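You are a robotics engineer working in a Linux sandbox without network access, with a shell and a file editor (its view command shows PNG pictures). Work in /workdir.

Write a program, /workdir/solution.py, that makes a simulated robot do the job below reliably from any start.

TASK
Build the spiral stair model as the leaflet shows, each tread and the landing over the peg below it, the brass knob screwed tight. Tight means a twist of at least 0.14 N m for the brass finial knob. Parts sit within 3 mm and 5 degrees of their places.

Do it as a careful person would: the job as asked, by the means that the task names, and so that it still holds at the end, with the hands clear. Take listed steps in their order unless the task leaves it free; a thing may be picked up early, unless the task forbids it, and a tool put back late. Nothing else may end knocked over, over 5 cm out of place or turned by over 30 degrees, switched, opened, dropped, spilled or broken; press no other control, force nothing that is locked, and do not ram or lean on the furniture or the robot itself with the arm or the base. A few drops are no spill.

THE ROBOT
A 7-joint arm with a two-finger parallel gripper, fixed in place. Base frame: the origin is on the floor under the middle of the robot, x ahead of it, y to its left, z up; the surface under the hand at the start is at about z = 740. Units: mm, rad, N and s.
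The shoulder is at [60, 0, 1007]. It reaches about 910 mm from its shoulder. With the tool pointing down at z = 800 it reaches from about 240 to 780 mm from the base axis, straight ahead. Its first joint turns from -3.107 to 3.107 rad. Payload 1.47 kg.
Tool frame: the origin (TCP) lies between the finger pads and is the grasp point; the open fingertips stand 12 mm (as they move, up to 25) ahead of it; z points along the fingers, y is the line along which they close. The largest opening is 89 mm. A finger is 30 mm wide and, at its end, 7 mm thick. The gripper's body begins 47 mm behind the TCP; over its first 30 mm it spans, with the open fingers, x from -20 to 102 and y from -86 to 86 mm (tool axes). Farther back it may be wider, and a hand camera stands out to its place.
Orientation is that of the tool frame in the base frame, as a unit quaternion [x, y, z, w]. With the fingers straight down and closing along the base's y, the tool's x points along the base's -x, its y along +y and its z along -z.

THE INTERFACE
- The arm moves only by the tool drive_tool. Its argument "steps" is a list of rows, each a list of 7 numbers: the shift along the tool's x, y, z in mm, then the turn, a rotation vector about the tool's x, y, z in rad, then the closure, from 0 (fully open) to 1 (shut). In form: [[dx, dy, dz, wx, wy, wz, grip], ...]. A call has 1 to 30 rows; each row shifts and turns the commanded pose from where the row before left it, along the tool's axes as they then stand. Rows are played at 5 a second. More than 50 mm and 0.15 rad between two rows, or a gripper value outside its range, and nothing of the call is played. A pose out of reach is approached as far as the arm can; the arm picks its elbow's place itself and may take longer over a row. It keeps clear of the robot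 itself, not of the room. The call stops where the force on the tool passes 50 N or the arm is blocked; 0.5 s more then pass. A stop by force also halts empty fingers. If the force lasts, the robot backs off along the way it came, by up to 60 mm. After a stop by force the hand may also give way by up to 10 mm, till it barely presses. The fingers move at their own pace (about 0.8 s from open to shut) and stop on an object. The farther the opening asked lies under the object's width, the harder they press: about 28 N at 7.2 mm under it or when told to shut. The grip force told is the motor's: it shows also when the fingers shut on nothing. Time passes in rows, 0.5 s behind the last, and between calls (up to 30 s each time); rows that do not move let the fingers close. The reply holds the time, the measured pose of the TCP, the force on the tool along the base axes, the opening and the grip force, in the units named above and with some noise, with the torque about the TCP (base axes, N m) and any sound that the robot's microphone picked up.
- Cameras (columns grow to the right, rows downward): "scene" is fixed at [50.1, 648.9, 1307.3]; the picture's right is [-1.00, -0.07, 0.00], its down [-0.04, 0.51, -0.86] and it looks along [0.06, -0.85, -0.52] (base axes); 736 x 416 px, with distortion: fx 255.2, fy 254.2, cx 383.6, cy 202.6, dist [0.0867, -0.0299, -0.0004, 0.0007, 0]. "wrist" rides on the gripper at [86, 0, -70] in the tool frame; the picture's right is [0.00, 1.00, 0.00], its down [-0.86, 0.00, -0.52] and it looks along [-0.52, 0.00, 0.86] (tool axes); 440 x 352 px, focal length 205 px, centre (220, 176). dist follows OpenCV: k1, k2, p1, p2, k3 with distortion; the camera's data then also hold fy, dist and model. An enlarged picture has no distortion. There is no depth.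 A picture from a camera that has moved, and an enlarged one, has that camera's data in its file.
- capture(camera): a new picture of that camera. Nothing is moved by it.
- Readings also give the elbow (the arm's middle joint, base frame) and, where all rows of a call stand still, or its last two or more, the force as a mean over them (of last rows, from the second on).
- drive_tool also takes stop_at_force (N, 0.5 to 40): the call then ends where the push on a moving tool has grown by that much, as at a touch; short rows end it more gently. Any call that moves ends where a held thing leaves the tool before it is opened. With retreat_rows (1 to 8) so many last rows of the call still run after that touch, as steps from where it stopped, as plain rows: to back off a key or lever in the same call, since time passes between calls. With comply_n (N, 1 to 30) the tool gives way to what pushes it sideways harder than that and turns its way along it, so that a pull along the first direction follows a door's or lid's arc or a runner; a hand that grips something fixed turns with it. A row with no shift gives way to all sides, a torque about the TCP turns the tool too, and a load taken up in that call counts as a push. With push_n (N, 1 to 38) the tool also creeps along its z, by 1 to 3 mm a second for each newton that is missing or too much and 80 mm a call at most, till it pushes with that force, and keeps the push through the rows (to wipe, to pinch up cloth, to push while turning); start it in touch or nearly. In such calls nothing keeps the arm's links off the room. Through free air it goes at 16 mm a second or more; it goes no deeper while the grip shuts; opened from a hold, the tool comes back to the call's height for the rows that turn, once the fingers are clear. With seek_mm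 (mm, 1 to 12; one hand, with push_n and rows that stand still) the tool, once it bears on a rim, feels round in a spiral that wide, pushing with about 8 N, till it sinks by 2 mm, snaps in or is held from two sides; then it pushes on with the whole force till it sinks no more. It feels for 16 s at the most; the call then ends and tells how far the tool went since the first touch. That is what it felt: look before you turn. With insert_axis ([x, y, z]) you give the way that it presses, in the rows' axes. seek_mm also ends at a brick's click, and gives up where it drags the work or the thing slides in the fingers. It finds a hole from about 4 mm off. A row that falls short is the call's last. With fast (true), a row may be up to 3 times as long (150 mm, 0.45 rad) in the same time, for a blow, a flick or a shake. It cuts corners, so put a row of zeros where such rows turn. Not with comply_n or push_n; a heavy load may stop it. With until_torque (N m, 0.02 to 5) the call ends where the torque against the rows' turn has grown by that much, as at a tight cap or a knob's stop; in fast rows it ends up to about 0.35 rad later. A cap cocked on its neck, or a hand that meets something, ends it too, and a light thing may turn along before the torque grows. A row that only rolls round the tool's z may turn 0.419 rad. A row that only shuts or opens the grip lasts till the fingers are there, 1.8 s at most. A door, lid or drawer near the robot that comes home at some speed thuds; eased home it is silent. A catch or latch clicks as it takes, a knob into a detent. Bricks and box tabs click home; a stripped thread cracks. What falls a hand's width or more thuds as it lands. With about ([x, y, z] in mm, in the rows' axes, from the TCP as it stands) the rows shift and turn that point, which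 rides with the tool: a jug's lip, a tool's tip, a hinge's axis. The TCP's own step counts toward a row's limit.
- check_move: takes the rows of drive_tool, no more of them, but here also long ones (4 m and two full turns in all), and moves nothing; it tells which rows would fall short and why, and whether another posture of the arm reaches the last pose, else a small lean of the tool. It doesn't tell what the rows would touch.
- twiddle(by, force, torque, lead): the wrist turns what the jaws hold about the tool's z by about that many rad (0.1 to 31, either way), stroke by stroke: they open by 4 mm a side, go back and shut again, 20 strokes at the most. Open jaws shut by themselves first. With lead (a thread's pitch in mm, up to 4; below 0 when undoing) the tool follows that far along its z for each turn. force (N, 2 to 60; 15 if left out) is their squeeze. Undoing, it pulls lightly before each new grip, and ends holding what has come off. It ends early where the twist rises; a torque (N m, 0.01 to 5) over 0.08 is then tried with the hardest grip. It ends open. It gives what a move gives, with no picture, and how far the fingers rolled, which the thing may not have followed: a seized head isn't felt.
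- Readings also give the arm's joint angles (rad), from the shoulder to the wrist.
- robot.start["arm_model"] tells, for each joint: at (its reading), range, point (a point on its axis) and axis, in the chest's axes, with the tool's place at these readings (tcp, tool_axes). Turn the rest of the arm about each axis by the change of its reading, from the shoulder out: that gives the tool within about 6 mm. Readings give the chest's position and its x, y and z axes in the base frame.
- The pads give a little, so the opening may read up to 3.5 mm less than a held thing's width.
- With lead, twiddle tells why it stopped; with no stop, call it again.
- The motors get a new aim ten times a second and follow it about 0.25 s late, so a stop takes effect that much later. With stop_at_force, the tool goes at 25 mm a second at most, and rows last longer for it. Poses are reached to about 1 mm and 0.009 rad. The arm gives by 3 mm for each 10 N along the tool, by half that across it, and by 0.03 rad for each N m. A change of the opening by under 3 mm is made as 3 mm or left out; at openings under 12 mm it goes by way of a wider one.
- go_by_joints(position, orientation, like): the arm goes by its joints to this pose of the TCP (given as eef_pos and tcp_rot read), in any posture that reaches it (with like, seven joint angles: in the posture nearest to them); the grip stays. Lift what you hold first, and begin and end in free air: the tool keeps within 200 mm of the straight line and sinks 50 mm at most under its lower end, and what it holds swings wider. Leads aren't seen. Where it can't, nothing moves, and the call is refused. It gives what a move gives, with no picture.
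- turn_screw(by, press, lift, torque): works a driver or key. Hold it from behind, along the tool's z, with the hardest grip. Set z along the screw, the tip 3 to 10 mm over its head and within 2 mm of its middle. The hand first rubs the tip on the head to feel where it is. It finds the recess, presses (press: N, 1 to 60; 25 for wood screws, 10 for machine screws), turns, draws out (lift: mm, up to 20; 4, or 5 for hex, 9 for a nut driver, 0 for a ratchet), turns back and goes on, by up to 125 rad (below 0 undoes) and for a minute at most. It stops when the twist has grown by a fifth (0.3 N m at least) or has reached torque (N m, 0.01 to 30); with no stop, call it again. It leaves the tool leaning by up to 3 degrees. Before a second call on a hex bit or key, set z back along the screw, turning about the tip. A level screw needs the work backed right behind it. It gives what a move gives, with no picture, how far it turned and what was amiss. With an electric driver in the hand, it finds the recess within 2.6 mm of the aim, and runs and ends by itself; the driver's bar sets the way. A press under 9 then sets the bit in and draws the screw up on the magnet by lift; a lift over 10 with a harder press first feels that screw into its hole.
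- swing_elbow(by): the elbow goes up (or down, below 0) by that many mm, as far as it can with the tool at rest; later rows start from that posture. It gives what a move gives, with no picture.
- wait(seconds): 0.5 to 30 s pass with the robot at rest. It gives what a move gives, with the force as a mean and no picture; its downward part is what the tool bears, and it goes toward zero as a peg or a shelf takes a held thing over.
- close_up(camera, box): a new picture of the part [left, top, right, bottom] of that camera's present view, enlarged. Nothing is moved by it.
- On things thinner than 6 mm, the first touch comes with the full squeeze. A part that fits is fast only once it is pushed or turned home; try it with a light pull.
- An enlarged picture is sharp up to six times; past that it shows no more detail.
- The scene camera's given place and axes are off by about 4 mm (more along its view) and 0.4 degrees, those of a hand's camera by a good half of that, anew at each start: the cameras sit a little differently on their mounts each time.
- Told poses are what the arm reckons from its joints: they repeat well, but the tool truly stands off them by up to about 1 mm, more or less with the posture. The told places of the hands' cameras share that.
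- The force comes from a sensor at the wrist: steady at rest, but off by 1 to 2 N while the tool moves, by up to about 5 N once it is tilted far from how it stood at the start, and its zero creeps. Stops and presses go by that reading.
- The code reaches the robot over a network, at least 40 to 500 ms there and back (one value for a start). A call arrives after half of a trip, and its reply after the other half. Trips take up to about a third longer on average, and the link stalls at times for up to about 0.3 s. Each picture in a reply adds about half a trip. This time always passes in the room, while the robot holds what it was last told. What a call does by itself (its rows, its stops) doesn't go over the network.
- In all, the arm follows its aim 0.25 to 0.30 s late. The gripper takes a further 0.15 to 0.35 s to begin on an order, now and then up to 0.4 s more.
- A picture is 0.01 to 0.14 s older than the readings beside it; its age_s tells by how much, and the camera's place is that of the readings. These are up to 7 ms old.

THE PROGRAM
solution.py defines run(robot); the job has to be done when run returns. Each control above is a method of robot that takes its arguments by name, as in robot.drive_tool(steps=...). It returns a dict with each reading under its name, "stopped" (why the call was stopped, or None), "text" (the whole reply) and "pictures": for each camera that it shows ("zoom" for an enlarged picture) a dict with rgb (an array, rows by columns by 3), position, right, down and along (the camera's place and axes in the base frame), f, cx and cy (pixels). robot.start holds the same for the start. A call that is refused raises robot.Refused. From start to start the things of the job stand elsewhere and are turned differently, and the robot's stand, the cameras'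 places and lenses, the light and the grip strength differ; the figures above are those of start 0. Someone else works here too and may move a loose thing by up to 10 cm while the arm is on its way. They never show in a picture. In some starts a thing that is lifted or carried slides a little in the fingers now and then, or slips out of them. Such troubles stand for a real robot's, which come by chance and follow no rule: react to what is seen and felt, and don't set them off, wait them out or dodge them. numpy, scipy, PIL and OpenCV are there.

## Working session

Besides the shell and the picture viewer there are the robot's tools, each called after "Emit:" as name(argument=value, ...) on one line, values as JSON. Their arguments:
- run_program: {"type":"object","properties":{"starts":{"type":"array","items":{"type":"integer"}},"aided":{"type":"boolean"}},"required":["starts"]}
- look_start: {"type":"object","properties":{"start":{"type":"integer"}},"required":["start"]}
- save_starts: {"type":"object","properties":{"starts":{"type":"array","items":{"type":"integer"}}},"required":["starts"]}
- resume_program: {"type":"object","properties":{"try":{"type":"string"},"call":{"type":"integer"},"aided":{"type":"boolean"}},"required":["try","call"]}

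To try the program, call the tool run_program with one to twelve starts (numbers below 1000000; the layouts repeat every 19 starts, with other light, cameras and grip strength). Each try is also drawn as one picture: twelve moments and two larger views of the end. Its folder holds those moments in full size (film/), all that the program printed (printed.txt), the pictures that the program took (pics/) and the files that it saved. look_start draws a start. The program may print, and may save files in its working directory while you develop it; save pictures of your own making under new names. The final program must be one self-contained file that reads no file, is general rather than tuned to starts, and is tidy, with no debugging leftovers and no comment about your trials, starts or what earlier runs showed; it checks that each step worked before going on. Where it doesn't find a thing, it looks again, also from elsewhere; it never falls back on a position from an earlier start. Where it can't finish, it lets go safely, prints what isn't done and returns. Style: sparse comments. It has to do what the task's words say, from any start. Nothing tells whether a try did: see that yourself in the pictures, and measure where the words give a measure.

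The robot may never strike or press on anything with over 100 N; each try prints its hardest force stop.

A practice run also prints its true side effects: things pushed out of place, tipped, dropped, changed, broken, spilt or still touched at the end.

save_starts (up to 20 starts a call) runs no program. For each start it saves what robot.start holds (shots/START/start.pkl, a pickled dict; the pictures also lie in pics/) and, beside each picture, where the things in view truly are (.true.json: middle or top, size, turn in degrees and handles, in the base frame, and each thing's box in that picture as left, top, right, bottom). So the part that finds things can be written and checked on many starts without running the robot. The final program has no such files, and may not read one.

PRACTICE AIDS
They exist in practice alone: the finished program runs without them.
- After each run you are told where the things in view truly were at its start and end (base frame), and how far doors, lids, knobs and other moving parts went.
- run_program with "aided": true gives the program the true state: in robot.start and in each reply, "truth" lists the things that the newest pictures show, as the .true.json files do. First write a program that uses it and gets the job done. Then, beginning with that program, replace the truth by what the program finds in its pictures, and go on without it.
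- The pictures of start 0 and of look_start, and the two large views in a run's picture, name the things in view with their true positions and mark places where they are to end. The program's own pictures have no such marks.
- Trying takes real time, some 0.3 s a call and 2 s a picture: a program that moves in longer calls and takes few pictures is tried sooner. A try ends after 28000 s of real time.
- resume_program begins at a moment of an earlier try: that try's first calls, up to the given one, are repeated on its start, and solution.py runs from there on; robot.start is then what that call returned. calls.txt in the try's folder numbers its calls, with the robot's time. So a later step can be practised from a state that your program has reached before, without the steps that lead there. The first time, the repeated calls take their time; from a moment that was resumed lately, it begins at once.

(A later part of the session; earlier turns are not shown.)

```bash
cd /workdir; cat dev/src/60_job.py; cat dev/log.py
```

```text
# ---- The job

GENTLE = 3.2
PROBES = sorted(((x + 0.6 * (row % 2), 1.1 * row, 0) for x in np.arange(-4.8, 4.3, 1.2) for row in range(-2, 3)),
                key=lambda probe: np.hypot(probe[0], 2 * probe[1]))[:25]
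KNOB_PROBES = at_height(np.vstack([[0, 0], ring(1.5, 6), ring(3, 12)]), 0)


class Fit:
    """How a part is led on the post: its swivel at the top, and its offset and yaw against its seat."""

    def __init__(self, swivel, yaw=0.0):
        self.swivel, self.offset, self.yaw = swivel, np.zeros(3), yaw


class Builder:
    def __init__(self, robot):
        pictures = robot.start['pictures']
        self.robot, self.arm, self.scene = robot, Arm(robot), Scene(np.array(pictures['scene']['position']))
        self.tint, self.mount = table_tint(pictures['wrist']), np.zeros(8)
        self.bias, self.peg, self.fit = np.zeros(3), None, None

    def space(self):
        return Space(self.scene.obstacles(), self.arm.width, self.arm.held)

    def go(self, q):
        way = self.space().route(self.arm.q, q)
        if way is None:
            raise Trouble('there is no free way for the arm')
        arrived = all(self.arm.swing(posture) for posture in way)
        self.check_hold()
        if not arrived:
            raise Trouble('the arm was stopped on its way')

    def go_to(self, T):
        q = self.space().posture([T], 16)
        if q is not None:
            self.go(q)
        return q is not None

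    # Looking

    def look(self, at=None):
        """A view from the hand, enlarged round the given points."""
        if at is None:
            pic = self.robot.capture(camera='wrist')['pictures']['wrist']
        else:
            whole = self.robot.start['pictures']['wrist']
            size = np.array(whole['rgb'].shape[1::-1], float)
            c = apply(inv(self.arm.pose @ CAMERA @ twist(self.mount[:6])), at)
            uv = size / 2 + whole['f'] * c[:, :2] / c[:, 2:]
            half = size / 2 * np.clip(((np.ptp(uv, axis=0) + 24) / size).max(), 0.2, 1)
            centre = np.clip((uv.min(0) + uv.max(0)) / 2, half, size - half)
            pic = self.robot.close_up(camera='wrist', box=[*map(float, (*centre - half, *centre + half))])['pictures']['zoom']
        view = View(pic, self.mount, self.tint)
        for b in (*finger_boxes(self.arm.width), HAND_BOXES[0] - [0, 0, 3, 0, 0, 2, 0]):
            view.hide(apply(view.tool, box_corners(b + [0, 0, 0, 1, 1, 1, 0])))
        return view

    def update(self, view, grid):
        """Brings the list of loose parts into line with a view."""
        scene = self.scene
        view.hide(apply(scene.base, np.vstack([at_height(ring(BASE_RADIUS, 24), z) for z in (0, -BASE_HEIGHT)])))
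        view.hide(apply(scene.base, np.vstack([at_height(ring(6, 8), z) for z in (0, POST_HEIGHT + 3)])))
        for k in range(scene.built):
            view.hide(apply(scene.seat(k), ORDER[k].middle + 1.1 * (ORDER[k].vertices - ORDER[k].middle)))
        if self.arm.held:
            view.hide(apply(view.tool, self.arm.held.middle + 1.1 * (self.arm.held.points - self.arm.held.middle)))
        scene.loose = [part for part in scene.loose if not is_gone(view, part)]
        for new, quality in find_parts(view, grid):
            same = [old for old in scene.loose if cKDTree(old.points[:, :2]).query(new.middle[:2])[0] < 9]
            clear = view.sees(new.points).mean() > 0.85 and not (new.kind.round and any(not old.kind.round for old in same))
            if scene.on_open_table(new.middle, 5) and (clear or all(support(view, old) < quality - 0.15 for old in same)):
                scene.loose = [old for old in scene.loose if old not in same] + [new]

    def look_round(self, place):
        self.update(self.look(), Grid(place[0] + np.array([-190, 190]), place[1] + np.array([-190, 190])))

    def survey(self, shift=0):
        """Looks over the whole table; a shift changes the viewpoints."""
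        scene, views = self.scene, []
        bearings = np.radians(np.array([-44, -10, 24, 58]) + (0, 12, -12)[shift % 3])
        for bearing in bearings[::1 if self.arm.q[0] < 0.1 else -1]:
            direction = np.array([np.cos(bearing), np.sin(bearing), 0])
            if any(self.go_to(hand_at(SHOULDER + radius * direction + [0, 0, 75], bearing, -0.6))
                   for radius in np.array([500, 430, 360]) + (0, 90, -50)[shift % 3]):
                views.append(self.look())
        if scene.base is None:
            scene.base = find_base(views, scene.grid)
            if scene.base is None:
                return
            scene.set_open_table(find_open_table(views, scene.grid))
            scene.base = fit_base(views, scene.base, np.full(8, 1e-5), (8, 5, 3))[0]
            self.calibrate()
        for view in views:
            view.set_mount(self.mount)
            self.update(view, scene.grid)

    def calibrate(self):
        """Measures the base and the camera's mount from poses like those in which parts go onto the post."""
        scene, views = self.scene, []
        for yaw, along, lean in ((-140, 68, 8), (-95, 20, -25), (-50, 68, 8), (0, 0, 0), (60, 68, 8), (100, 20, -25), (140, 68, 8)):
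            over_post = flat(*apply(scene.base, (0, 0, POST_HEIGHT + 30)), np.radians(yaw))
            if self.go_to(over_post @ grasp(TREAD, along, 0, np.radians(lean))):
                views.append(self.look(apply(scene.base, POST_TIP)))
                views.append(self.look(apply(scene.base, at_height(ring(BASE_RADIUS, 12), 0))))
        scene.base, self.mount, quality = fit_base(views, scene.base, [3, 3, 4] + [0.005] * 5, (7, 5, 3, 2, 1.2, 0.7))
        if quality < 0.5:
            scene.base = None
            raise Trouble('the base could not be measured')

    # Handling loose parts

    def approach(self, part, G, opening, q):
        """Looks at a part again from posture q above it and goes down to grasp G. Gives the part as last seen."""
        arm, scene = self.arm, self.scene
        arm.grip(max(opening, 30))
        self.go(q)
        self.look_round(part.middle)
        name = part.kind.name
        part = next((other for other in scene.loose
                     if other.kind is part.kind and np.linalg.norm(other.points - part.points, axis=1).max() < 12), None)
        if part is None:
            raise Trouble(f'the {name} is no longer where it was')
        way = down_to(part.pose @ G, HOVER)
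        if not Space(scene.obstacles(), opening).passable(arm.q, way):
            raise Trouble(f'the way down to the {name} is not free')
        arm.grip(opening)
        if not arm.drive(way, stop_at_force=6):
            arm.line(way[0])
            raise Trouble(f'the fingers met something on their way to the {name}')
        return part

    def take(self, part, grasps):
        """Grips a part; False if it cannot be reached in any of the grasps."""
        plan = self.scene.pick_plan(part, grasps)
        if plan is None:
            return False
        part = self.approach(part, *plan)
        self.grab(part, plan[0])
        self.scene.loose.remove(part)
        return True

    def pick(self, part, grasps):
        if not self.take(part, grasps):
            return False
        self.arm.line(raised(self.arm.aim, HOVER))
        self.check_hold()
        return True

    def grab(self, part, G):
        arm = self.arm
        facing = turn('z', yaw_of(G) * part.kind.round)
        held, centred = inv(true_tool(arm.pose, self.mount)) @ part.pose @ facing, inv(G) @ facing
        held[1], held[:3, 1] = centred[1], centred[:3, 1]
        arm.grip(0)
        if abs(arm.width - part.kind.width + 1) > 3:
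            self.let_go(part.kind.openings[1])
            raise Trouble(f'the fingers did not close on the {part.kind.name}')
        arm.held = Part(part.kind, frame(held[:3, 3], Rotation.from_matrix(held[:3, :3]).as_matrix()))

    def check_hold(self):
        arm = self.arm
        if arm.held and arm.width < arm.held.kind.width - 5:
            name, arm.held = arm.held.kind.name, None
            raise Trouble(f'the {name} slipped out of the fingers')

    def measure_hold(self, prior=HELD):
        """Finds the held part in the fingers; gives how far it is from where it was thought to be."""
        arm, before = self.arm, self.arm.held
        pose, quality = find_held(self.look(apply(arm.pose, before.points)), before, prior)
        if quality < 0.4:
            raise Trouble(f'the {before.kind.name} has moved in the fingers')
        arm.held = Part(before.kind, pose)
        return np.linalg.norm(arm.held.points - before.points, axis=1).max()

    def let_go(self, opening, way=None):
        self.arm.held = None
        self.arm.grip(opening)
        self.arm.drive(way or down_to(self.arm.aim, HOVER)[-2::-1])

    def park(self):
        """Puts the held part down at a free place within easy reach."""
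        arm, scene = self.arm, self.scene
        kind, G = arm.held.kind, inv(arm.held.pose)
        for _ in range(4):
            parked, q = next(scene.parking(Part(kind, arm.pose @ arm.held.pose), G), (None, None))
            if parked is None:
                break
            self.go(q)
            self.look_round(parked.middle)
            if cKDTree(scene.obstacles()[:, :3]).query(parked.points)[0].min() > 14:
                arm.line(raised(parked.pose @ G, 12))
                arm.line(raised(parked.pose @ G, -2), 2, stop_at_force=3)
                self.check_hold()
                self.let_go(kind.width + 12)
                scene.loose.append(parked)
                return
        raise Trouble(f'there is no free place for the {kind.name}')

    def drag(self, part):
        """Slides a flat part over the table under the shut fingertips; False if that cannot be done."""
        arm, scene = self.arm, self.scene
        plan = scene.drag_plan(part)
        if plan is None:
            return False
        shift, G, q = plan
        part = self.approach(part, G, 0, q)
        if arm.line(raised(arm.aim, -9), 1, stop_at_force=3):
            raise Trouble(f'the fingertips did not find the {part.kind.name}')
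        arm.line(raised(arm.aim, -1.2))
        start = arm.pose
        arm.line(shifted(arm.aim, shift), 5, stop_at_force=10)
        scene.loose[scene.loose.index(part)] = Part(part.kind, shifted(part.pose, (arm.pose - start)[:3, 3] * [1, 1, 0]))
        self.let_go(0)
        arm.grip(30)
        self.look_round(part.middle + shift / 2)
        return True

    def move_aside(self, part):
        if self.pick(part, moving_grasps(part.kind)):
            self.park()
            return True
        return not part.kind.round and self.drag(part)

    # Building

    def tool_for(self, pose):
        """The pose to ask of the tool for the held part to be at the given pose."""
        return true_tool(pose @ inv(self.arm.held.pose), -self.mount)

    def held_pose(self):
        return true_tool(self.arm.pose, self.mount) @ self.arm.held.pose

    def height_over(self, k):
        return (self.held_pose() - self.scene.seat(k))[2, 3]

    def carry_to_post(self, k):
        """Brings the held part over the post; gives its swivel there, or None if its hold will not do."""
        for _ in range(4):
            self.measure_hold()
            plan = self.scene.fitting_plan(k, inv(self.arm.held.pose))
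            if plan is None:
                return None
            self.go(plan[1])
            if self.measure_hold() < 3:
                return plan[0]
        return None

    def tool_at(self, fit, height, jog=0):
        return self.tool_for(self.scene.on_post(self.scene.built, height, fit.swivel) @ flat(*(fit.offset + jog), fit.yaw))

    def slide(self, fit, height, step, force=None):
        """Moves the held part along the post to a height over its seat; False if it was stopped."""
        arm = self.arm
        now = (arm.aim @ arm.held.pose - self.scene.seat(self.scene.built))[2, 3]
        poses = [self.tool_at(fit, h) for h in np.linspace(now, height, int(abs(now - height) / step) + 2)[1:]]
        arrived = arm.drive(poses, **({'stop_at_force': force} if force else {}))
        self.check_hold()
        return arrived

    def off_centre(self, k):
        return -apply(inv(self.held_pose()), self.scene.seat(k)[:3, 3] + [0, 0, self.height_over(k)]) * [1, 1, 0]

    def load(self):
        """The force on the held part, along its axes."""
        return (self.arm.force - self.arm.zero) @ self.held_pose()[:3, :3]

    def thread(self, k, fit):
        """Feels the held part onto the tip of the post; False if its hole is not found."""
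        arm, top = self.arm, self.scene.tip_height(k)
        for probe in PROBES:
            fit.offset = self.bias * (not ORDER[k].round) + probe
            for _ in range(3):
                self.slide(fit, top + 3, 10)
                arm.settle()
                through = self.slide(fit, top - 5.5, 0.7, GENTLE)
                print('    probe', fit.offset, through, round(self.height_over(k) - top, 2), 'at', self.off_centre(k), 'F', self.load())
                if self.height_over(k) < top - 3.3:
                    return True
                self.slide(fit, self.height_over(k) - 0.8, 1)
                arm.rest()
                push = self.load() * [1, 1, 0]
                print('      pressed', round(self.height_over(k) - top, 2), self.load())
                self.slide(fit, top + 3, 10)
                if np.linalg.norm(push) < 1:
                    break
                fit.offset = fit.offset + 0.9 * unit(push)
            if not ORDER[k].round:
                self.measure_hold(PIVOTED)
        return False

    def centre(self, k, fit):
        """Feels for the walls of the hole round the post, and goes midway between them."""
        arm, height = self.arm, self.scene.tip_height(k) - 5.5
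        for axis in np.eye(3)[:2]:
            start, walls = fit.offset, []
            for side in (axis, -axis):
                for reach in np.arange(0.9, 4.6, 0.9):
                    fit.offset = start + reach * side
                    self.slide(fit, height, 10)
                    if self.load() @ side < -1.6:
                        break
                else:
                    return False
                walls.append(self.off_centre(k) @ axis)
            fit.offset = start + (np.mean(walls) - start @ axis) * axis
            print('    walls', np.array(walls))
        self.slide(fit, height, 10)
        self.bias += (fit.offset - self.bias) / 2
        return True

    def pass_shoulder(self, k, fit):
        """Below its thread the post widens by a step; where the rim of the hole catches, it is rubbed round."""
        top = self.scene.tip_height(k)
        for radius in (0.7, 0.8, 0.9, 0.6, 1.0, 0.8, 1.1, 0.9):
            through = self.slide(fit, top - 15, 0.7, GENTLE)
            height, off = self.height_over(k), self.off_centre(k) - fit.offset
            print('    shoulder', through, round(height - top, 2), off, self.load())
            if height < top - 13:
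                return True
< truncated lines 324-391 >
...h) for h in range(10, 61, 10)])

    def start_thread(self, k, fit):
        """Sets the knob on the tip of the post and turns it till it holds against a light pull."""
        top = self.scene.tip_height(k)
        for probe in KNOB_PROBES:
            self.slide(fit, top + 4, 10)
            fit.offset, fit.yaw = probe, 0
            self.slide(fit, top + 4, 10)
            self.arm.settle()
            if self.slide(fit, top - 6, 0.7, GENTLE):
                continue
            touch, poses = self.height_over(k), []
            for fit.yaw in np.linspace(0, -FIRST_TURN, 22):
                poses.append(self.tool_at(fit, touch - 0.8 + fit.yaw * THREAD_PITCH / (2 * np.pi)))
            self.arm.drive(poses, stop_at_force=20)
            print('    knob', probe, round(touch - top, 2), round(self.height_over(k) - top, 2), self.load(), self.arm.stopped)
            self.slide(fit, self.height_over(k) + 2.5, 1)
            self.arm.rest()
            print('    pull', round(self.height_over(k) - top, 2), self.load())
            if self.load()[2] < -2:
                self.slide(fit, self.height_over(k), 1)
                return True
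        return False

    def tighten(self, k):
        """Screws the knob down, stroke by stroke, with the tool on the axis of the post."""
        arm = self.arm
        arm.held = None
        arm.grip(KNOB.width + 14)
        axis = flat(*self.scene.base[:2, 3], arm.pose[2, 3], yaw_of(arm.pose)) @ turn('x', np.pi)
        arm.line(true_tool(axis, -self.mount))
        for _ in range(5):
            arm.read(self.robot.twiddle(by=20, lead=THREAD_PITCH, torque=1.5 * TIGHT))
            arm.aim, arm.opening = arm.pose, arm.width
            if arm.stopped:
                break
        tight = arm.stopped is not None and 'torque' in arm.stopped
        self.let_go(KNOB.width + 14)
        if not tight:
            raise Trouble('the knob did not come tight')

    def confirm(self, k):
        if not self.inspect(k):
            raise Trouble(f'the {ORDER[k].name} is not seen on its seat')
        self.scene.built, self.fit = k + 1, None

    def fit_on(self, k):
        kind, swivel = ORDER[k], self.carry_to_post(k)
        if swivel is None:
            raise Trouble(f'the {kind.name} cannot go onto the post as it is held')
        fit = self.fit = Fit(swivel)
        if not (self.start_thread(k, fit) if kind is KNOB else self.thread(k, fit) and self.centre(k, fit) and self.pass_shoulder(k, fit)):
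            raise Trouble(f'the {kind.name} did not go onto the post')
        if kind is KNOB:
            self.tighten(k)
        else:
            self.seat_held(k, fit)
        self.confirm(k)

    def withdraw(self, k, fit):
        """Takes the held part back up off the post, giving way to sideways loads."""
        for _ in range(12):
            if self.slide(fit, self.scene.tip_height(k) + OVER_POST, 4, 6):
                return
            self.arm.rest()
            fit.offset = fit.offset + 0.5 * unit(self.load() * [1, 1, 0])
            if not ORDER[k].round:
                self.measure_hold(PIVOTED)
        raise Trouble(f'the {ORDER[k].name} is stuck on the post')

    def review(self, k):
        """Looks at the stack after trouble there. A part left on the post is finished or taken off again."""
        arm, scene, kind = self.arm, self.scene, ORDER[k]
        seat, top = scene.seat(k), scene.tip_height(k)
        arm.grip(kind.width + 12)
        if np.linalg.norm((arm.pose - seat)[:2, 3]) < 85 and arm.pose[2, 3] < seat[2, 3] + top + 50:
            arm.line(raised(arm.aim, seat[2, 3] + top + 50 - arm.pose[2, 3]), stop_at_force=6)
        plan = next(filter(None, (scene.fitting_plan(k, G) for G in fitting_grasps(kind))), None)
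        if plan is None:
            raise Trouble('the stack cannot be looked at')
        self.go(plan[1])
        around = np.vstack([at_height(ring(20 if kind.round else 85, 12), z) for z in (0, top)])
        pose = find_on_post(self.look(apply(seat, around)), kind, seat, top + 4)
        if pose is None:
            if k and ORDER[k - 1] is TREAD:
                self.inspect(k - 1)
            self.fit = None
        elif kind is not KNOB and is_seated(kind, pose, seat):
            self.confirm(k)
        else:
            self.regrip(k, Part(kind, pose))

    def regrip(self, k, part):
        seat = self.scene.seat(k)
        yaw = 0 if part.kind.round else yaw_of(inv(seat) @ part.pose)
        self.scene.loose.append(Part(part.kind, seat @ flat(0, 0, (part.pose - seat)[2, 3], yaw) if part.kind.round else part.pose))
        try:
            taken = self.take(self.scene.loose[-1], fitting_grasps(part.kind))
        finally:
            self.scene.loose = [other for other in self.scene.loose if np.linalg.norm((other.pose - seat)[:2, 3]) > 10]
        if not taken:
            raise Trouble(f'the {part.kind.name} on the post cannot be reached')
        self.fit = Fit(0, yaw_of(inv(seat) @ self.held_pose()))
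        if part.kind is KNOB:
            self.tighten(k)
            self.confirm(k)

    def fit_next(self, setbacks):
        """Fits the next part, or first frees one that is in the way or about to be out of the fingers' reach."""
        scene, k = self.scene, self.scene.built
        parts = sorted(scene.loose, key=scene.from_post)
        wanted = [part for part in parts if part.kind is ORDER[k]]
        wanted = wanted[setbacks // 2 % len(wanted):] + wanted[:setbacks // 2 % len(wanted)]
        grasps = [G for G in fitting_grasps(ORDER[k]) if ORDER[k].round or scene.fitting_plan(k, G)]
        choice = next((part for part in wanted if scene.pick_plan(part, grasps)), None)
        awkward = [part for part in parts if part is not choice and not scene.pick_plan(part, fitting_grasps(part.kind), k + 1)]
        awkward += [part for part in scene.crowding(k) if part is not choice and part not in awkward]
        awkward += [part for part in wanted if grasps and choice is None and part not in awkward]
        in_the_way = [other for part in awkward for other in parts
                      if other not in awkward and np.linalg.norm(other.middle - part.middle) < 115]
        if any(self.move_aside(part) for part in awkward + in_the_way):
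            return
        if choice is None:
            raise Trouble(f'no {ORDER[k].name} can be reached')
        if self.pick(choice, grasps):
            self.fit_on(k)

    def search(self, setbacks):
        """Looks for the parts that are lacking, first under the hand, then from more and more viewpoints."""
        scene = self.scene
        if scene.base is not None and scene.lacking():
            self.look_round(self.arm.pose[:3, 3])
        for shift in range(3):
            if scene.base is None or scene.lacking():
                self.survey(setbacks + shift)

    def step(self, setbacks):
        arm, scene = self.arm, self.scene
        k = scene.built
        if arm.held:
            if self.fit and self.height_over(k) < scene.tip_height(k) + 10 and np.linalg.norm(self.off_centre(k)) < 20:
                self.withdraw(k, self.fit)
            self.park()
        elif self.fit:
            self.review(k)
        else:
            if setbacks or not any(part.kind is ORDER[k] for part in scene.loose):
                self.search(setbacks)
            if not any(part.kind is ORDER[k] for part in scene.loose):
                raise Trouble(f'no {ORDER[k].name} is in sight')
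            self.fit_next(setbacks)

    def build(self):
        """Goes on till the model is complete, or too many steps in a row have brought it no further."""
        scene, setbacks, steps = self.scene, 0, 0
        while scene.built < len(ORDER) and setbacks < 8 and steps < 25:
            built = scene.built
            try:
                self.step(setbacks)
            except (Trouble, self.robot.Refused) as trouble:
                print(f'Setback: {trouble}.')
                setbacks += 1
            setbacks, steps = (0, 0) if scene.built > built else (setbacks, steps + 1)

    def give_up(self):
        """Leaves a held part on the post or on the table, and takes the hand clear."""
        arm = self.arm
        if arm.held:
            arm.line(raised(arm.aim, TABLE - apply(arm.pose, arm.held.points)[:, 2].min()), 4, stop_at_force=3)
            self.let_go(arm.width + 12)
        arm.line(raised(arm.aim, 40), stop_at_force=6)


def run(robot):
    builder = Builder(robot)
    builder.build()
    missing = [kind.name for kind in ORDER[builder.scene.built:]]
    if missing:
        builder.give_up()
    print(f'Not done, still to be fitted: {", ".join(missing)}.' if missing else 'The stair is built and its knob is tight.')


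import pickle, functools, copy, glob, os
np.set_printoptions(precision=2, suppress=True, linewidth=170)
def _fmt(v):
    if isinstance(v, Part): return f'{v.kind.name}{v.middle[:2].round()}/{np.degrees(yaw_of(v.pose)):.0f}'
    if isinstance(v, tuple): return '(' + ','.join(map(_fmt, v)) + ')'
    if isinstance(v, list): return f'[{len(v)}]'
    if isinstance(v, Fit): return ''
    if isinstance(v, np.ndarray) and v.shape == (4, 4): return f'T{v[:3,3].round(1)}'
    if isinstance(v, (float, np.floating)): return f'{v:.2f}'
    return str(v)[:60]
_depth = [0]; _now = [0, 0]; _out = dict(log=[], states=[], truth=[], seen=[]); _notes = []
def _trace(cls, name):
    f = getattr(cls, name)
    @functools.wraps(f)
    def g(self, *a, **k):
        print('  ' * _depth[0] + f'> {name} {" ".join(map(_fmt, a))} @{_now[1]} {_now[0]:.0f}s')
        _depth[0] += 1
        try:
            r = f(self, *a, **k)
        except Exception as e:
            print('  ' * _depth[0] + f'! {name}: {e!r}'); raise
        finally:
            _depth[0] -= 1
        if r is not None and r is not True: print('  ' * _depth[0] + f'< {name} {_fmt(r)}')
        return r
    setattr(cls, name, g)
def _spy(robot):
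    for name in ('capture', 'close_up', 'drive_tool', 'go_by_joints', 'wait', 'twiddle', 'check_move', 'swing_elbow'):
        def w(f, name):
            def g(**k):
                r = f(**k); _now[1] += 1; _now[0] = r.get('time_s', _now[0])
                if (r.get('stopped') and 'as much as was asked' not in r['stopped']) or name == 'twiddle':
                    print('  ' * _depth[0] + f'# {name} @{_now[1]}: {(r["stopped"] or "")[:90]} F={r.get("wrist_force")} w={r.get("width")} z={r["eef_pos"][2]}', r.get('fingers rolled', ''))
                for key in r:
                    if 'sound' in key or 'hear' in key: print('  ' * _depth[0] + f'# SOUND @{_now[1]} {r[key]}')
                return r
            return g
        setattr(robot, name, w(getattr(robot, name), name))
_last = [None]
_vi = View.__init__
def _vinit(self, pic, mount, tint):
    _last[0] = {k: v for k, v in pic.items() if k != 'truth'}; _vi(self, pic, mount, tint)
View.__init__ = _vinit
_mh = Builder.measure_hold
def _measure_hold(self, *args):
    a = self.arm.held
    try:
        return _mh(self, *args)
    finally:
        b = self.arm.held; D = inv(a.pose) @ b.pose
        _out['log'].append(dict(k=self.scene.built, kind=a.kind.name, before=a.pose, after=b.pose, pic=_last[0], width=self.arm.width))
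        if np.linalg.norm(D[:3, 3]) > 1.5: print('  ' * _depth[0] + f'hold change {D[:3,3]} rot {np.degrees(rotvec(D))} w={self.arm.width}')
Builder.measure_hold = _measure_hold
_in = Builder.inspect
def _inspect(self, k):
    r = _in(self, k); _out['seen'].append(dict(k=k, pic=_last[0], width=self.arm.width)); return r
Builder.inspect = _inspect
def _truth(b):
    if 'truth' not in b.robot.start or b.scene.base is None: return None
    t = b.robot.capture(camera='scene')['truth']
    t = t['things'] if isinstance(t, dict) else t
    _out['truth'].append((b.scene.built, t)); return t
def _errors(b, t):
    rows = []
    for k, kind in enumerate(ORDER):
        c = apply(b.scene.seat(k) @ turn('z', SET_BACK[k]), kind.middle + [0, 0, 3.5 * (kind is TREAD)])
        near = [x for x in t if kind.name in x['name'] and abs(x['centre'][2] - c[2]) < 7 and np.linalg.norm(x['centre'][:2] - c[:2]) < 70]
        if near:
            x = near[0]; rows.append((k, np.linalg.norm(x['centre'] - c), 0 if kind.round else np.degrees(wrap(np.radians(x['yaw']) - yaw_of(b.scene.seat(k)) - SET_BACK[k]))))
    return rows
_st = Builder.step
def _step(self, *a):
    _truth(self)
    arm = {k: v for k, v in vars(self.arm).items() if k in ('aim', 'zero', 'opening')}
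    pk = lambda p: p and (p.kind.name, p.pose)
    _out['states'].append(copy.deepcopy(dict(call=_now[1], time=_now[0], arm=arm, held=pk(self.arm.held), loose=[pk(p) for p in self.scene.loose], pic=self.robot.start['pictures']['wrist']['f'],
        scene={k: v for k, v in vars(self.scene).items() if k in ('base', 'built')}, own={k: (v and vars(v)) if k == 'fit' else v for k, v in vars(self).items() if k not in ('robot', 'arm', 'scene')})))
    print(f'step @{_now[1]} built {self.scene.built} loose {len(self.scene.loose)}')
    try:
        return _st(self, *a)
    except Exception as e:
        _notes.append(f'k{self.scene.built}@{_now[1]} {e}'[:70]); raise
Builder.step = _step
for _n in ('survey', 'calibrate', 'pick', 'park', 'drag', 'fit_on', 'withdraw', 'tighten', 'finish', 'regrip', 'review', 'search', 'upright', 'topple'):
    if hasattr(Builder, _n): _trace(Builder, _n)
_bi = Builder.__init__; _b = [None]
def _init(self, robot):
    path = globals().get('RESUME')
    if path:
        d = pickle.load(open(f'/workdir/runs/{path}/out.pkl', 'rb'))
        robot.start['pictures'] = d['start']
    _bi(self, robot); _b[0] = self; _out['start'] = {k: {a: b for a, b in v.items() if a != 'truth'} for k, v in robot.start['pictures'].items()}
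    if path:
        s = min(d['states'], key=lambda s: abs(s['time'] - robot.start['time_s'])); _now[:] = s['time'], s['call']
        up = lambda p: p and Part({k.name: k for k in ORDER}[p[0]], p[1])
        vars(self).update(s['own']); vars(self.scene).update(s['scene']); vars(self.arm).update(s['arm'])
        if self.fit: f = Fit(0); vars(f).update(self.fit); self.fit = f
        self.scene.loose, self.arm.held = [up(p) for p in s['loose']], up(s['held'])
        self.scene.set_open_table(d['margin'] > 0)
        print('resumed at', s['call'], s['time'], robot.start['time_s'])
Builder.__init__ = _init
_run = run
def run(robot):
    _spy(robot)
    import builtins
    out = open('trace.txt', 'w', buffering=1); shown = builtins.print
    globals()['print'] = lambda *a, **k: shown(*a, file=out)
    try:
        _run(robot)
    finally:
        b = _b[0]; t = _truth(b)
        _out.update(base=b.scene.base, mount=b.mount, tint=b.tint, margin=b.scene.margin)
        pickle.dump(_out, open('out.pkl', 'wb'))
        shown('built', b.scene.built, '; '.join(_notes)[:600])
        if t:
            rows = _errors(b, t)
            shown(len(rows), 'yaw', ' '.join(f'{r[2]:.1f}' for r in rows[:13]), 'maxpos', round(max([0] + [r[1] for r in rows]), 1))
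```

```bash
cd /workdir; sed -n 315,395p dev/src/60_job.py; cat dev/lib.py; cat dev/exp7.py; cat dev/m.py; cat dev/ctx.sh
```

```text
    def pass_shoulder(self, k, fit):
        """Below its thread the post widens by a step; where the rim of the hole catches, it is rubbed round."""
        top = self.scene.tip_height(k)
        for radius in (0.7, 0.8, 0.9, 0.6, 1.0, 0.8, 1.1, 0.9):
            through = self.slide(fit, top - 15, 0.7, GENTLE)
            height, off = self.height_over(k), self.off_centre(k) - fit.offset
            print('    shoulder', through, round(height - top, 2), off, self.load())
            if height < top - 13:
                return True
            if not ORDER[k].round:
                self.measure_hold(PIVOTED)
            circle = apply(turn('z', np.arctan2(-off[1], -off[0])), at_height(ring(radius, 8), 0))
            self.arm.drive([self.tool_at(fit, self.height_over(k) - 0.8, jog) for jog in (*circle, circle[0], 0)])
            print('      rubbed', round(self.height_over(k) - top, 2), self.load())
        return False

    def lower(self, k, fit):
        """Takes the held part down the post to just over the peg, giving way to sideways loads."""
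        arm = self.arm
        for _ in range(14):
            arrived = self.slide(fit, max(self.height_over(k) - 70, 10), 4, 6)
            arm.rest()
            load = self.load()
            sideways = np.linalg.norm(load[:2])
            print('    load', round(self.height_over(k)), load)
            if (load[2] > 1.5 or not arrived) and not ORDER[k].round:
                self.measure_hold(PIVOTED)
            if sideways > 1.3:
                fit.offset = fit.offset + unit(load * [1, 1, 0]) * min(0.3 + sideways / 7, 1)
            elif self.height_over(k) < 13:
                break
        return self.height_over(k) < 13

    def engage(self, k, fit):
        """Gets the small hole over the peg, which leans as its tread sags, and turns both treads to their places."""
        socket = np.append(SOCKET, 0)
        peg = socket if self.peg is None else self.peg @ self.scene.seat(k)[:3, :3]
        middle, yaw = fit.offset, angle_about(socket, peg, np.array([0, 0, 1]))
        outward = np.clip(np.linalg.norm(peg) - np.linalg.norm(socket), -0.6, 0.8)
        for turned, out in ((0, 0), (0, 0.6), (1.4, 0.3), (-1.4, 0.3), (0, -0.7), (2.8, 0.3), (-2.8, 0.3), (1.4, -0.6), (-1.4, -0.6),
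                            (4.2, 0), (-4.2, 0)):
            fit.yaw, fit.offset = yaw + np.radians(turned), middle + (outward + out) * unit(peg)
            self.slide(fit, 9, 5)
            self.slide(fit, 1.5, 0.7, 5)
            print('    peg', round(np.degrees(fit.yaw), 1), round(outward + out, 1), round(self.height_over(k), 2), self.arm.stopped is not None, self.load())
            if self.height_over(k) < 3:
                fit.yaw, fit.offset = -np.clip(fit.yaw, -0.025, 0.025), middle
                self.slide(fit, 1.5, 1)
                print('    back', self.load())
                fit.yaw = -0.008
                return True
            self.slide(fit, 9, 5)
            self.measure_hold(PIVOTED)
        return False

    def set_down(self, k, fit):
        self.slide(fit, -2.5, 0.7, 3.5)
        print('    seat', round(self.height_over(k), 2), self.arm.stopped is not None, self.load())
        return self.height_over(k) < 3.5

    def inspect(self, k):
        """Whether the k-th part is seen on its seat. Notes where its peg points."""
        kind, seat = ORDER[k], self.scene.seat(k)
        pose, quality = fit_on_post(self.look(apply(seat, kind.points)), kind, seat)
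        error = inv(seat) @ pose
        print('    seen', error[:3, 3], np.degrees(rotvec(error)), round(quality, 2))
        if quality < 0.55 or not is_seated(kind, pose, seat):
            return False
        self.peg = pose[:3, :3] @ [*PEG, kind.height / 2 + PEG_HEIGHT] * [1, 1, 0]
        return True

    def seat_held(self, k, fit):
        """Takes the held part from anywhere on the post to its seat."""
        kind = ORDER[k]
        if not (self.lower(k, fit) and (kind.round or self.engage(k, fit)) and self.set_down(k, fit)):
            raise Trouble(f'the {kind.name} did not go down onto its seat')
        self.let_go(kind.width + 8, [self.tool_at(fit, h) for h in range(10, 61, 10)])

    def start_thread(self, k, fit):
        """Sets the knob on the tip of the post and turns it till it holds against a light pull."""
        top = self.scene.tip_height(k)
import sys,pickle,json,time,glob;sys.path.insert(0,'/workdir/dev')
for f in sorted(glob.glob('/workdir/dev/src/*.py')): exec(compile(open(f).read(),f,'exec'))
np.set_printoptions(precision=2, suppress=True, linewidth=170)
KINDS=dict(tread=TREAD,landing=LANDING,sleeve=SLEEVE,knob=KNOB)
def true_part(t):
    k=[v for n,v in KINDS.items() if n in t['name']][0]
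    return Part(k, flat(*t['centre'][:2],740,np.radians(t['yaw']))@frame(-k.middle*[1,1,0]))
def true_parts(i):
    out=[]
    for c in ('scene','wrist'):
        for t in json.load(open(f'/workdir/shots/{i}/pics/000_{c}.true.json'))['things']:
            if not any(n in t['name'] for n in KINDS): continue
            p=true_part(t)
            if all(np.linalg.norm(p.middle-o.middle)>5 for o in out): out.append(p)
    return out
def saved(i):
    return pickle.load(open(sorted(glob.glob(f'/workdir/runs/01[123]_start{i}/out.pkl'))[-1],'rb'))
def saved_views(o):
    out=[]
    for pic,w in o['pics']:
        v=View(pic,np.append(o['mount'],[0,0])[:8],o['tint'])
        for b in (*finger_boxes(w), HAND_BOXES[0] - [0, 0, 3, 0, 0, 2, 0]): v.hide(apply(v.tool, box_corners(b + [0, 0, 0, 1, 1, 1, 0])))
        out.append(v)
    return out
def saved_scene(i):
    o=saved(i); S=Scene(np.array(o['camera'])); S.base=o['base']; S.set_open_table(o['margin']>0); S.loose=true_parts(i); return S
def scene_at(r,call):
    d=pickle.load(open(f'/workdir/runs/{r}/out.pkl','rb')); s=min(d['states'],key=lambda s:abs(s['call']-call))
    S=Scene(np.array(d['start']['scene']['position'])); vars(S).update(s['scene']); S.set_open_table(d['margin']>0)
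    S.loose=[Part(KINDS[n],T) for n,T in s['loose']]; return S,s,d

RESUME = '027_start24'
def _run(robot):
    b = Builder(robot); arm = b.arm
    q = b.scene.fitting_plan(10, inv(arm.held.pose))[1]
    way = b.space().route(arm.q, q)
    print(arm.q, arm.pose[:3, 3])
    def swing(q, depth=0):
        try:
            arm.swing(q); print(depth, 'ok', q, arm.q, arm.pose[:3, 3])
        except robot.Refused as e:
            print(depth, 'refused', q, tool_pose(q)[:3, 3], e)
            if depth < 3:
                swing((arm.q + q) / 2, depth + 1); swing(q, depth + 1)
    for q in way: swing(q)
import sys,cv2
sys.path.insert(0,'/workdir/dev')
from mont import mont
d=sys.argv[1]; cols=int(sys.argv[2]); sc=float(sys.argv[3])
import glob
ims=[]
for n in sys.argv[4:]:
    f=glob.glob(f'{d}/pics/{int(n):03d}_*.png')[0]
    im=cv2.imread(f)[:,:,::-1].copy(); cv2.putText(im,n,(4,16),0,0.6,(255,255,0)); ims.append(im)
mont(ims,cols,'/workdir/pics/m.png',sc)
# usage: ctx.sh run pattern before after
grep -B${3:-6} -A${4:-6} -e "$2" runs/$1/trace.txt | grep -v -e walls -e ' back ' | cut -c1-150
```

Emit:
run_program(starts=[30,31,32,33,34,35,37], aided=true)

```text
start 30: the program ran to its end; ended at 1361 s after 655 calls; force stops 0; side effects: none; picture: runs/030_start30/film.png
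truly, at the start (base frame, mm): stair tread middle [471.0, 61.0, 751.0], turned 10.0 degrees; stair tread middle [525.0, -233.0, 751.0], turned 18.0 degrees; stair tread middle [513.0, 220.0, 751.0], turned 111.0 degrees; stair tread middle [352.0, -33.0, 751.0], turned 46.0 degrees; stair tread middle [775.0, 362.0, 751.0], turned -145.0 degrees; stair tread middle [661.0, -328.0, 751.0], turned -1.0 degrees; stair tread middle [726.0, 55.0, 751.0], turned 68.0 degrees; stair tread middle [528.0, -384.0, 751.0], turned -83.0 degrees; stair tread middle [481.0, 121.0, 751.0], turned -168.0 degrees; stair tread middle [481.0, -83.0, 751.0], turned -14.0 degrees; stair tread middle [382.0, 186.0, 751.0], turned 81.0 degrees; stair tread middle [698.0, -128.0, 751.0], turned 97.0 degrees; stair landing middle [797.0, -118.0, 747.0], turned 57.0 degrees; newel sleeve middle [618.0, 368.0, 754.0], turned -89.0 degrees; brass finial knob middle [592.0, 250.0, 750.0], turned 76.0 degrees
truly, at the end (base frame, mm): stair tread middle [622.0, 78.0, 780.0], turned 60.0 degrees; stair tread middle [575.0, 36.0, 869.0], turned -155.0 degrees; stair tread middle [595.0, 81.0, 810.0], turned 108.0 degrees; stair tread middle [572.0, 49.0, 854.0], turned 180.0 degrees; stair tread middle [595.0, 18.0, 899.0], turned -107.0 degrees; stair tread middle [609.0, 17.0, 914.0], turned -84.0 degrees; stair tread middle [632.0, 69.0, 765.0], turned 35.0 degrees; stair tread middle [622.0, 21.0, 929.0], turned -60.0 degrees; stair tread middle [583.0, 25.0, 884.0], turned -131.0 degrees; stair tread middle [609.0, 83.0, 795.0], turned 84.0 degrees; stair tread middle [575.0, 63.0, 839.0], turned 156.0 degrees; stair tread middle [583.0, 74.0, 824.0], turned 133.0 degrees; stair landing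 middle [640.0, 41.0, 941.0], turned -36.0 degrees; newel sleeve middle [605.0, 50.0, 963.0], turned -49.0 degrees; brass finial knob middle [605.0, 50.0, 988.0], turned -180.0 degrees
built 15 k0@74 the tread slipped out of the fingers
15 yaw -1.1 -0.1 -0.1 -0.1 0.9 -0.1 -0.1 0.9 0.9 0.9 -0.1 -0.1 -0.1 maxpos 1.6

start 31: the program ran to its end; ended at 1409 s after 835 calls; force stops 0; side effects: none; picture: runs/030_start31/film.png
truly, at the start (base frame, mm): stair tread middle [809.0, 63.0, 751.0], turned -33.0 degrees; stair tread middle [490.0, -140.0, 751.0], turned -7.0 degrees; stair tread middle [395.0, 95.0, 751.0], turned -2.0 degrees; stair tread middle [508.0, 60.0, 751.0], turned 117.0 degrees; stair tread middle [764.0, 174.0, 751.0], turned 9.0 degrees; stair tread middle [824.0, -126.0, 751.0], turned -72.0 degrees; stair tread middle [613.0, 402.0, 751.0], turned -164.0 degrees; stair tread middle [410.0, -53.0, 751.0], turned 135.0 degrees; stair tread middle [657.0, 279.0, 751.0], turned 173.0 degrees; stair tread middle [693.0, -38.0, 751.0], turned 11.0 degrees; stair tread middle [421.0, 374.0, 751.0], turned 29.0 degrees; stair tread middle [659.0, -171.0, 751.0], turned 151.0 degrees; stair landing middle [469.0, -232.0, 747.0], turned 172.0 degrees; newel sleeve middle [663.0, 192.0, 754.0], turned -38.0 degrees; brass finial knob middle [744.0, 232.0, 750.0], turned 7.0 degrees
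truly, at the end (base frame, mm): stair tread middle [608.0, 67.0, 914.0], turned -84.0 degrees; stair tread middle [572.0, 102.0, 854.0], turned 176.0 degrees; stair tread middle [595.0, 131.0, 809.0], turned 108.0 degrees; stair tread middle [621.0, 128.0, 780.0], turned 60.0 degrees; stair tread middle [631.0, 119.0, 765.0], turned 36.0 degrees; stair tread middle [621.0, 71.0, 930.0], turned -60.0 degrees; stair tread middle [582.0, 76.0, 884.0], turned -133.0 degrees; stair tread middle [575.0, 114.0, 839.0], turned 154.0 degrees; stair tread middle [608.0, 133.0, 794.0], turned 84.0 degrees; stair tread middle [583.0, 125.0, 824.0], turned 132.0 degrees; stair tread middle [594.0, 69.0, 899.0], turned -109.0 degrees; stair tread middle [574.0, 88.0, 869.0], turned -158.0 degrees; stair landing middle [639.0, 90.0, 941.0], turned -37.0 degrees; newel sleeve middle [605.0, 100.0, 965.0], turned 9.0 degrees; brass finial knob middle [546.0, 287.0, 753.0], turned -139.0 degrees
built 14 k0@49 the knob slipped out of the fingers; k0@94 the way down to the tread is not free; k0@113 the tread has moved in the fingers; k14@822 the knob did not go onto the post; k14@824 there is no free place for the knob; k14@825 there is no free place for the knob; k14@826 there is no free place for the knob; k14@827 there is no free place for the knob; k14@828 there is no free place for the knob; k14@829 there is no free place for the knob; k14@830 there is no free place for the knob
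14 yaw -0.2 -0.2 -0.2 -0.2 -0.2 -2.2 -4.2 -2.2 -1.2 -1.2 -0.2 -0.2 -1.2 maxpos 2.6

start 32: the program ran to its end; ended at 1420 s after 916 calls; force stops 0; side effects: none; picture: runs/030_start32/film.png
truly, at the start (base frame, mm): stair tread middle [780.0, 105.0, 751.0], turned -99.0 degrees; stair tread middle [798.0, -243.0, 751.0], turned -134.0 degrees; stair tread middle [717.0, 9.0, 751.0], turned 16.0 degrees; stair tread middle [493.0, -120.0, 751.0], turned 176.0 degrees; stair tread middle [472.0, 7.0, 751.0], turned -76.0 degrees; stair tread middle [876.0, -111.0, 751.0], turned 48.0 degrees; stair tread middle [401.0, 334.0, 751.0], turned 38.0 degrees; stair tread middle [572.0, -222.0, 751.0], turned 155.0 degrees; stair tread middle [562.0, 229.0, 751.0], turned 16.0 degrees; stair tread middle [447.0, -397.0, 751.0], turned 67.0 degrees; stair tread middle [643.0, 398.0, 751.0], turned -141.0 degrees; stair tread middle [577.0, -321.0, 751.0], turned 55.0 degrees; stair landing middle [725.0, -133.0, 747.0], turned -7.0 degrees; newel sleeve middle [646.0, 135.0, 754.0], turned 90.0 degrees; brass finial knob middle [764.0, 251.0, 750.0], turned -66.0 degrees
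truly, at the end (base frame, mm): stair tread middle [609.0, -17.0, 794.0], turned 83.0 degrees; stair tread middle [574.0, -63.0, 869.0], turned -157.0 degrees; stair tread middle [632.0, -31.0, 765.0], turned 35.0 degrees; stair tread middle [514.0, -47.0, 754.0], turned -105.0 degrees; stair tread middle [622.0, -21.0, 780.0], turned 59.0 degrees; stair tread middle [584.0, -25.0, 824.0], turned 130.0 degrees; stair tread middle [594.0, -82.0, 899.0], turned -109.0 degrees; stair tread middle [596.0, -18.0, 809.0], turned 107.0 degrees; stair tread middle [572.0, -49.0, 854.0], turned 179.0 degrees; stair tread middle [582.0, -74.0, 884.0], turned -133.0 degrees; stair tread middle [607.0, -84.0, 915.0], turned -86.0 degrees; stair tread middle [575.0, -35.0, 839.0], turned 154.0 degrees; stair landing middle [437.0, -224.0, 747.0], turned -6.0 degrees; newel sleeve middle [646.0, 135.0, 754.0], turned 90.0 degrees; brass finial knob middle [653.0, 209.0, 750.0], turned -66.0 degrees
built 11 k1@141 the tread slipped out of the fingers; k2@243 the tread has moved in the fingers; k2@256 the tread on the post cannot be reached; k2@259 the tread on the post cannot be reached; k2@262 the tread on the post cannot be reached; k3@349 the tread slipped out of the fingers; k11@732 no tread is in sight; k11@758 no tread is in sight; k11@784 no tread is in sight; k11@810 no tread is in sight; k11@836 no tread is in sight; k11@862 no tread is in sight; k11@888 no tread is in sight; k11@914 no tread is in sight
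11 yaw -1.1 -1.1 -1.1 -1.1 -2.1 -2.1 -1.1 -1.1 -1.1 -1.1 -2.1 maxpos 2.4

start 33: the program ran to its end; ended at 1311 s after 705 calls; force stops 0; side effects: none; picture: runs/030_start33/film.png
truly, at the start (base frame, mm): stair tread middle [468.0, 117.0, 751.0], turned -96.0 degrees; stair tread middle [722.0, 117.0, 751.0], turned 44.0 degrees; stair tread middle [500.0, 232.0, 751.0], turned -6.0 degrees; stair tread middle [353.0, -206.0, 751.0], turned -46.0 degrees; stair tread middle [593.0, 452.0, 751.0], turned 32.0 degrees; stair tread middle [720.0, -116.0, 751.0], turned 84.0 degrees; stair tread middle [676.0, 276.0, 751.0], turned -138.0 degrees; stair tread middle [348.0, -33.0, 751.0], turned -129.0 degrees; stair tread middle [745.0, 511.0, 751.0], turned 102.0 degrees; stair tread middle [497.0, -29.0, 751.0], turned 3.0 degrees; stair tread middle [580.0, 348.0, 751.0], turned -63.0 degrees; stair tread middle [605.0, -91.0, 751.0], turned -57.0 degrees; stair landing middle [758.0, 7.0, 747.0], turned 160.0 degrees; newel sleeve middle [591.0, 609.0, 754.0], turned -25.0 degrees; brass finial knob middle [468.0, 393.0, 750.0], turned -123.0 degrees
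truly, at the end (base frame, mm): stair tread middle [632.0, 170.0, 765.0], turned 35.0 degrees; stair tread middle [575.0, 136.0, 869.0], turned -155.0 degrees; stair tread middle [583.0, 174.0, 824.0], turned 132.0 degrees; stair tread middle [609.0, 117.0, 914.0], turned -83.0 degrees; stair tread middle [596.0, 118.0, 899.0], turned -107.0 degrees; stair tread middle [572.0, 150.0, 854.0], turned 180.0 degrees; stair tread middle [575.0, 163.0, 839.0], turned 156.0 degrees; stair tread middle [583.0, 125.0, 884.0], turned -131.0 degrees; stair tread middle [622.0, 121.0, 929.0], turned -60.0 degrees; stair tread middle [609.0, 183.0, 795.0], turned 83.0 degrees; stair tread middle [622.0, 179.0, 780.0], turned 59.0 degrees; stair tread middle [595.0, 181.0, 810.0], turned 107.0 degrees; stair landing middle [639.0, 141.0, 941.0], turned -36.0 degrees; newel sleeve middle [605.0, 150.0, 963.0], turned 31.0 degrees; brass finial knob middle [605.0, 150.0, 988.0], turned -20.0 degrees
built 15 k6@362 the tread is no longer where it was
15 yaw -1.2 -1.2 -1.2 -1.2 -0.2 -0.2 -0.2 0.8 0.8 0.8 0.8 -0.2 -0.2 maxpos 2.0

start 34: the program ran to its end; ended at 1264 s after 659 calls; force stops 0; side effects: none; picture: runs/030_start34/film.png
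truly, at the start (base frame, mm): stair tread middle [409.0, 122.0, 751.0], turned 65.0 degrees; stair tread middle [722.0, -37.0, 751.0], turned 64.0 degrees; stair tread middle [698.0, 464.0, 751.0], turned 69.0 degrees; stair tread middle [353.0, 10.0, 751.0], turned -90.0 degrees; stair tread middle [517.0, 269.0, 751.0], turned 176.0 degrees; stair tread middle [502.0, 74.0, 751.0], turned 115.0 degrees; stair tread middle [417.0, 547.0, 751.0], turned 94.0 degrees; stair tread middle [463.0, -83.0, 751.0], turned -63.0 degrees; stair tread middle [715.0, 270.0, 751.0], turned -24.0 degrees; stair tread middle [764.0, 171.0, 751.0], turned -144.0 degrees; stair tread middle [547.0, 382.0, 751.0], turned 134.0 degrees; stair tread middle [675.0, -229.0, 751.0], turned 75.0 degrees; stair landing middle [882.0, -3.0, 747.0], turned 34.0 degrees; newel sleeve middle [655.0, 378.0, 754.0], turned 155.0 degrees; brass finial knob middle [776.0, 474.0, 750.0], turned -93.0 degrees
truly, at the end (base frame, mm): stair tread middle [596.0, 181.0, 809.0], turned 107.0 degrees; stair tread middle [583.0, 174.0, 824.0], turned 131.0 degrees; stair tread middle [609.0, 117.0, 914.0], turned -83.0 degrees; stair tread middle [583.0, 125.0, 884.0], turned -130.0 degrees; stair tread middle [622.0, 178.0, 780.0], turned 59.0 degrees; stair tread middle [632.0, 169.0, 765.0], turned 35.0 degrees; stair tread middle [622.0, 121.0, 929.0], turned -59.0 degrees; stair tread middle [572.0, 149.0, 854.0], turned -180.0 degrees; stair tread middle [575.0, 136.0, 869.0], turned -155.0 degrees; stair tread middle [609.0, 182.0, 795.0], turned 83.0 degrees; stair tread middle [575.0, 163.0, 839.0], turned 156.0 degrees; stair tread middle [596.0, 118.0, 899.0], turned -107.0 degrees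; stair landing middle [640.0, 141.0, 941.0], turned -36.0 degrees; newel sleeve middle [605.0, 150.0, 963.0], turned -177.0 degrees; brass finial knob middle [605.0, 150.0, 988.0], turned 1.0 degrees; leaflet middle [946.0, 291.0, 873.0], turned -96.0 degrees
built 15 
15 yaw -1.3 -1.3 -1.3 -1.3 -1.3 -0.3 -0.3 0.7 1.7 0.7 0.7 0.7 -0.3 maxpos 2.5

start 35: the program ran to its end; ended at 434 s after 282 calls; force stops 0; side effects: none; picture: runs/030_start35/film.png
truly, at the start (base frame, mm): stair tread middle [373.0, 250.0, 751.0], turned -143.0 degrees; stair tread middle [784.0, -87.0, 751.0], turned 94.0 degrees; stair tread middle [639.0, 280.0, 751.0], turned 3.0 degrees; stair tread middle [594.0, -87.0, 751.0], turned 177.0 degrees; stair tread middle [378.0, -44.0, 751.0], turned -87.0 degrees; stair tread middle [472.0, -23.0, 751.0], turned 18.0 degrees; stair tread middle [470.0, 476.0, 751.0], turned 17.0 degrees; stair tread middle [569.0, -291.0, 751.0], turned 55.0 degrees; stair tread middle [767.0, 27.0, 751.0], turned 64.0 degrees; stair tread middle [718.0, 155.0, 751.0], turned -7.0 degrees; stair tread middle [791.0, 305.0, 751.0], turned -178.0 degrees; stair tread middle [686.0, -326.0, 751.0], turned 111.0 degrees; stair landing middle [827.0, -249.0, 747.0], turned -167.0 degrees; newel sleeve middle [621.0, 366.0, 754.0], turned 178.0 degrees; brass finial knob middle [663.0, 218.0, 750.0], turned 159.0 degrees
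truly, at the end (base frame, mm): stair tread middle [365.0, 233.0, 751.0], turned -143.0 degrees; stair tread middle [784.0, -87.0, 751.0], turned 94.0 degrees; stair tread middle [639.0, 280.0, 751.0], turned 3.0 degrees; stair tread middle [654.0, 180.0, 754.0], turned 175.0 degrees; stair tread middle [378.0, -44.0, 751.0], turned -87.0 degrees; stair tread middle [632.0, 69.0, 765.0], turned 36.0 degrees; stair tread middle [470.0, 476.0, 751.0], turned 17.0 degrees; stair tread middle [569.0, -291.0, 751.0], turned 55.0 degrees; stair tread middle [653.0, -176.0, 751.0], turned 64.0 degrees; stair tread middle [621.0, 78.0, 780.0], turned 60.0 degrees; stair tread middle [791.0, 305.0, 751.0], turned -178.0 degrees; stair landing middle [510.0, -201.0, 747.0], turned -167.0 degrees; newel sleeve middle [621.0, 366.0, 754.0], turned 178.0 degrees; brass finial knob middle [663.0, 218.0, 750.0], turned 159.0 degrees; leaflet middle [990.0, 218.0, 873.0], turned -97.0 degrees
built 2 k0@93 the tread slipped out of the fingers; k0@102 the fingers did not close on the tread; k1@153 the fingers did not close on the tread; k1@160 the fingers did not close on the tread; k1@167 the tread slipped out of the fingers; k2@225 the fingers did not close on the tread; k2@232 the fingers did not close on the tread; k2@240 the fingers did not close on the tread; k2@248 the fingers did not close on the tread; k2@256 the fingers did not close on the tread; k2@264 the fingers did not close on the tread; k2@272 the fingers did not close on the tread; k2@280 the fingers did not close on the t
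2 yaw -0.0 -0.0 maxpos 1.1

start 37: the program ran to its end; ended at 1174 s after 636 calls; force stops 0; side effects: none; picture: runs/030_start37/film.png
truly, at the start (base frame, mm): stair tread middle [671.0, 255.0, 751.0], turned -105.0 degrees; stair tread middle [486.0, 5.0, 751.0], turned 105.0 degrees; stair tread middle [345.0, 197.0, 751.0], turned -85.0 degrees; stair tread middle [606.0, -218.0, 751.0], turned 97.0 degrees; stair tread middle [568.0, 256.0, 751.0], turned 87.0 degrees; stair tread middle [754.0, 124.0, 751.0], turned -122.0 degrees; stair tread middle [474.0, 457.0, 751.0], turned 148.0 degrees; stair tread middle [654.0, -390.0, 751.0], turned -126.0 degrees; stair tread middle [838.0, 164.0, 751.0], turned -114.0 degrees; stair tread middle [510.0, -156.0, 751.0], turned -73.0 degrees; stair tread middle [799.0, 440.0, 751.0], turned -98.0 degrees; stair tread middle [789.0, -22.0, 751.0], turned -178.0 degrees; stair landing middle [848.0, -195.0, 747.0], turned -131.0 degrees; newel sleeve middle [441.0, 100.0, 754.0], turned 95.0 degrees; brass finial knob middle [650.0, 407.0, 750.0], turned -79.0 degrees
truly, at the end (base frame, mm): stair tread middle [595.0, 81.0, 810.0], turned 107.0 degrees; stair tread middle [632.0, 69.0, 765.0], turned 35.0 degrees; stair tread middle [583.0, 25.0, 884.0], turned -132.0 degrees; stair tread middle [595.0, 18.0, 899.0], turned -107.0 degrees; stair tread middle [583.0, 74.0, 824.0], turned 131.0 degrees; stair tread middle [609.0, 17.0, 914.0], turned -83.0 degrees; stair tread middle [622.0, 22.0, 929.0], turned -60.0 degrees; stair tread middle [575.0, 63.0, 839.0], turned 156.0 degrees; stair tread middle [572.0, 50.0, 854.0], turned 180.0 degrees; stair tread middle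 [575.0, 36.0, 869.0], turned -156.0 degrees; stair tread middle [609.0, 83.0, 795.0], turned 83.0 degrees; stair landing middle [639.0, 41.0, 941.0], turned -36.0 degrees; newel sleeve middle [605.0, 50.0, 963.0], turned 125.0 degrees; brass finial knob middle [605.0, 50.0, 988.0], turned 6.0 degrees
built 15 k0@40 the tread slipped out of the fingers; k8@389 the tread has moved in the fingers; k8@391 the tread slipped out of the fingers; k11@506 the tread slipped out of the fingers
14 yaw -0.9 -0.9 -0.9 -0.9 0.1 0.1 0.1 0.1 1.1 1.1 0.1 0.1 0.0 maxpos 1.3
```

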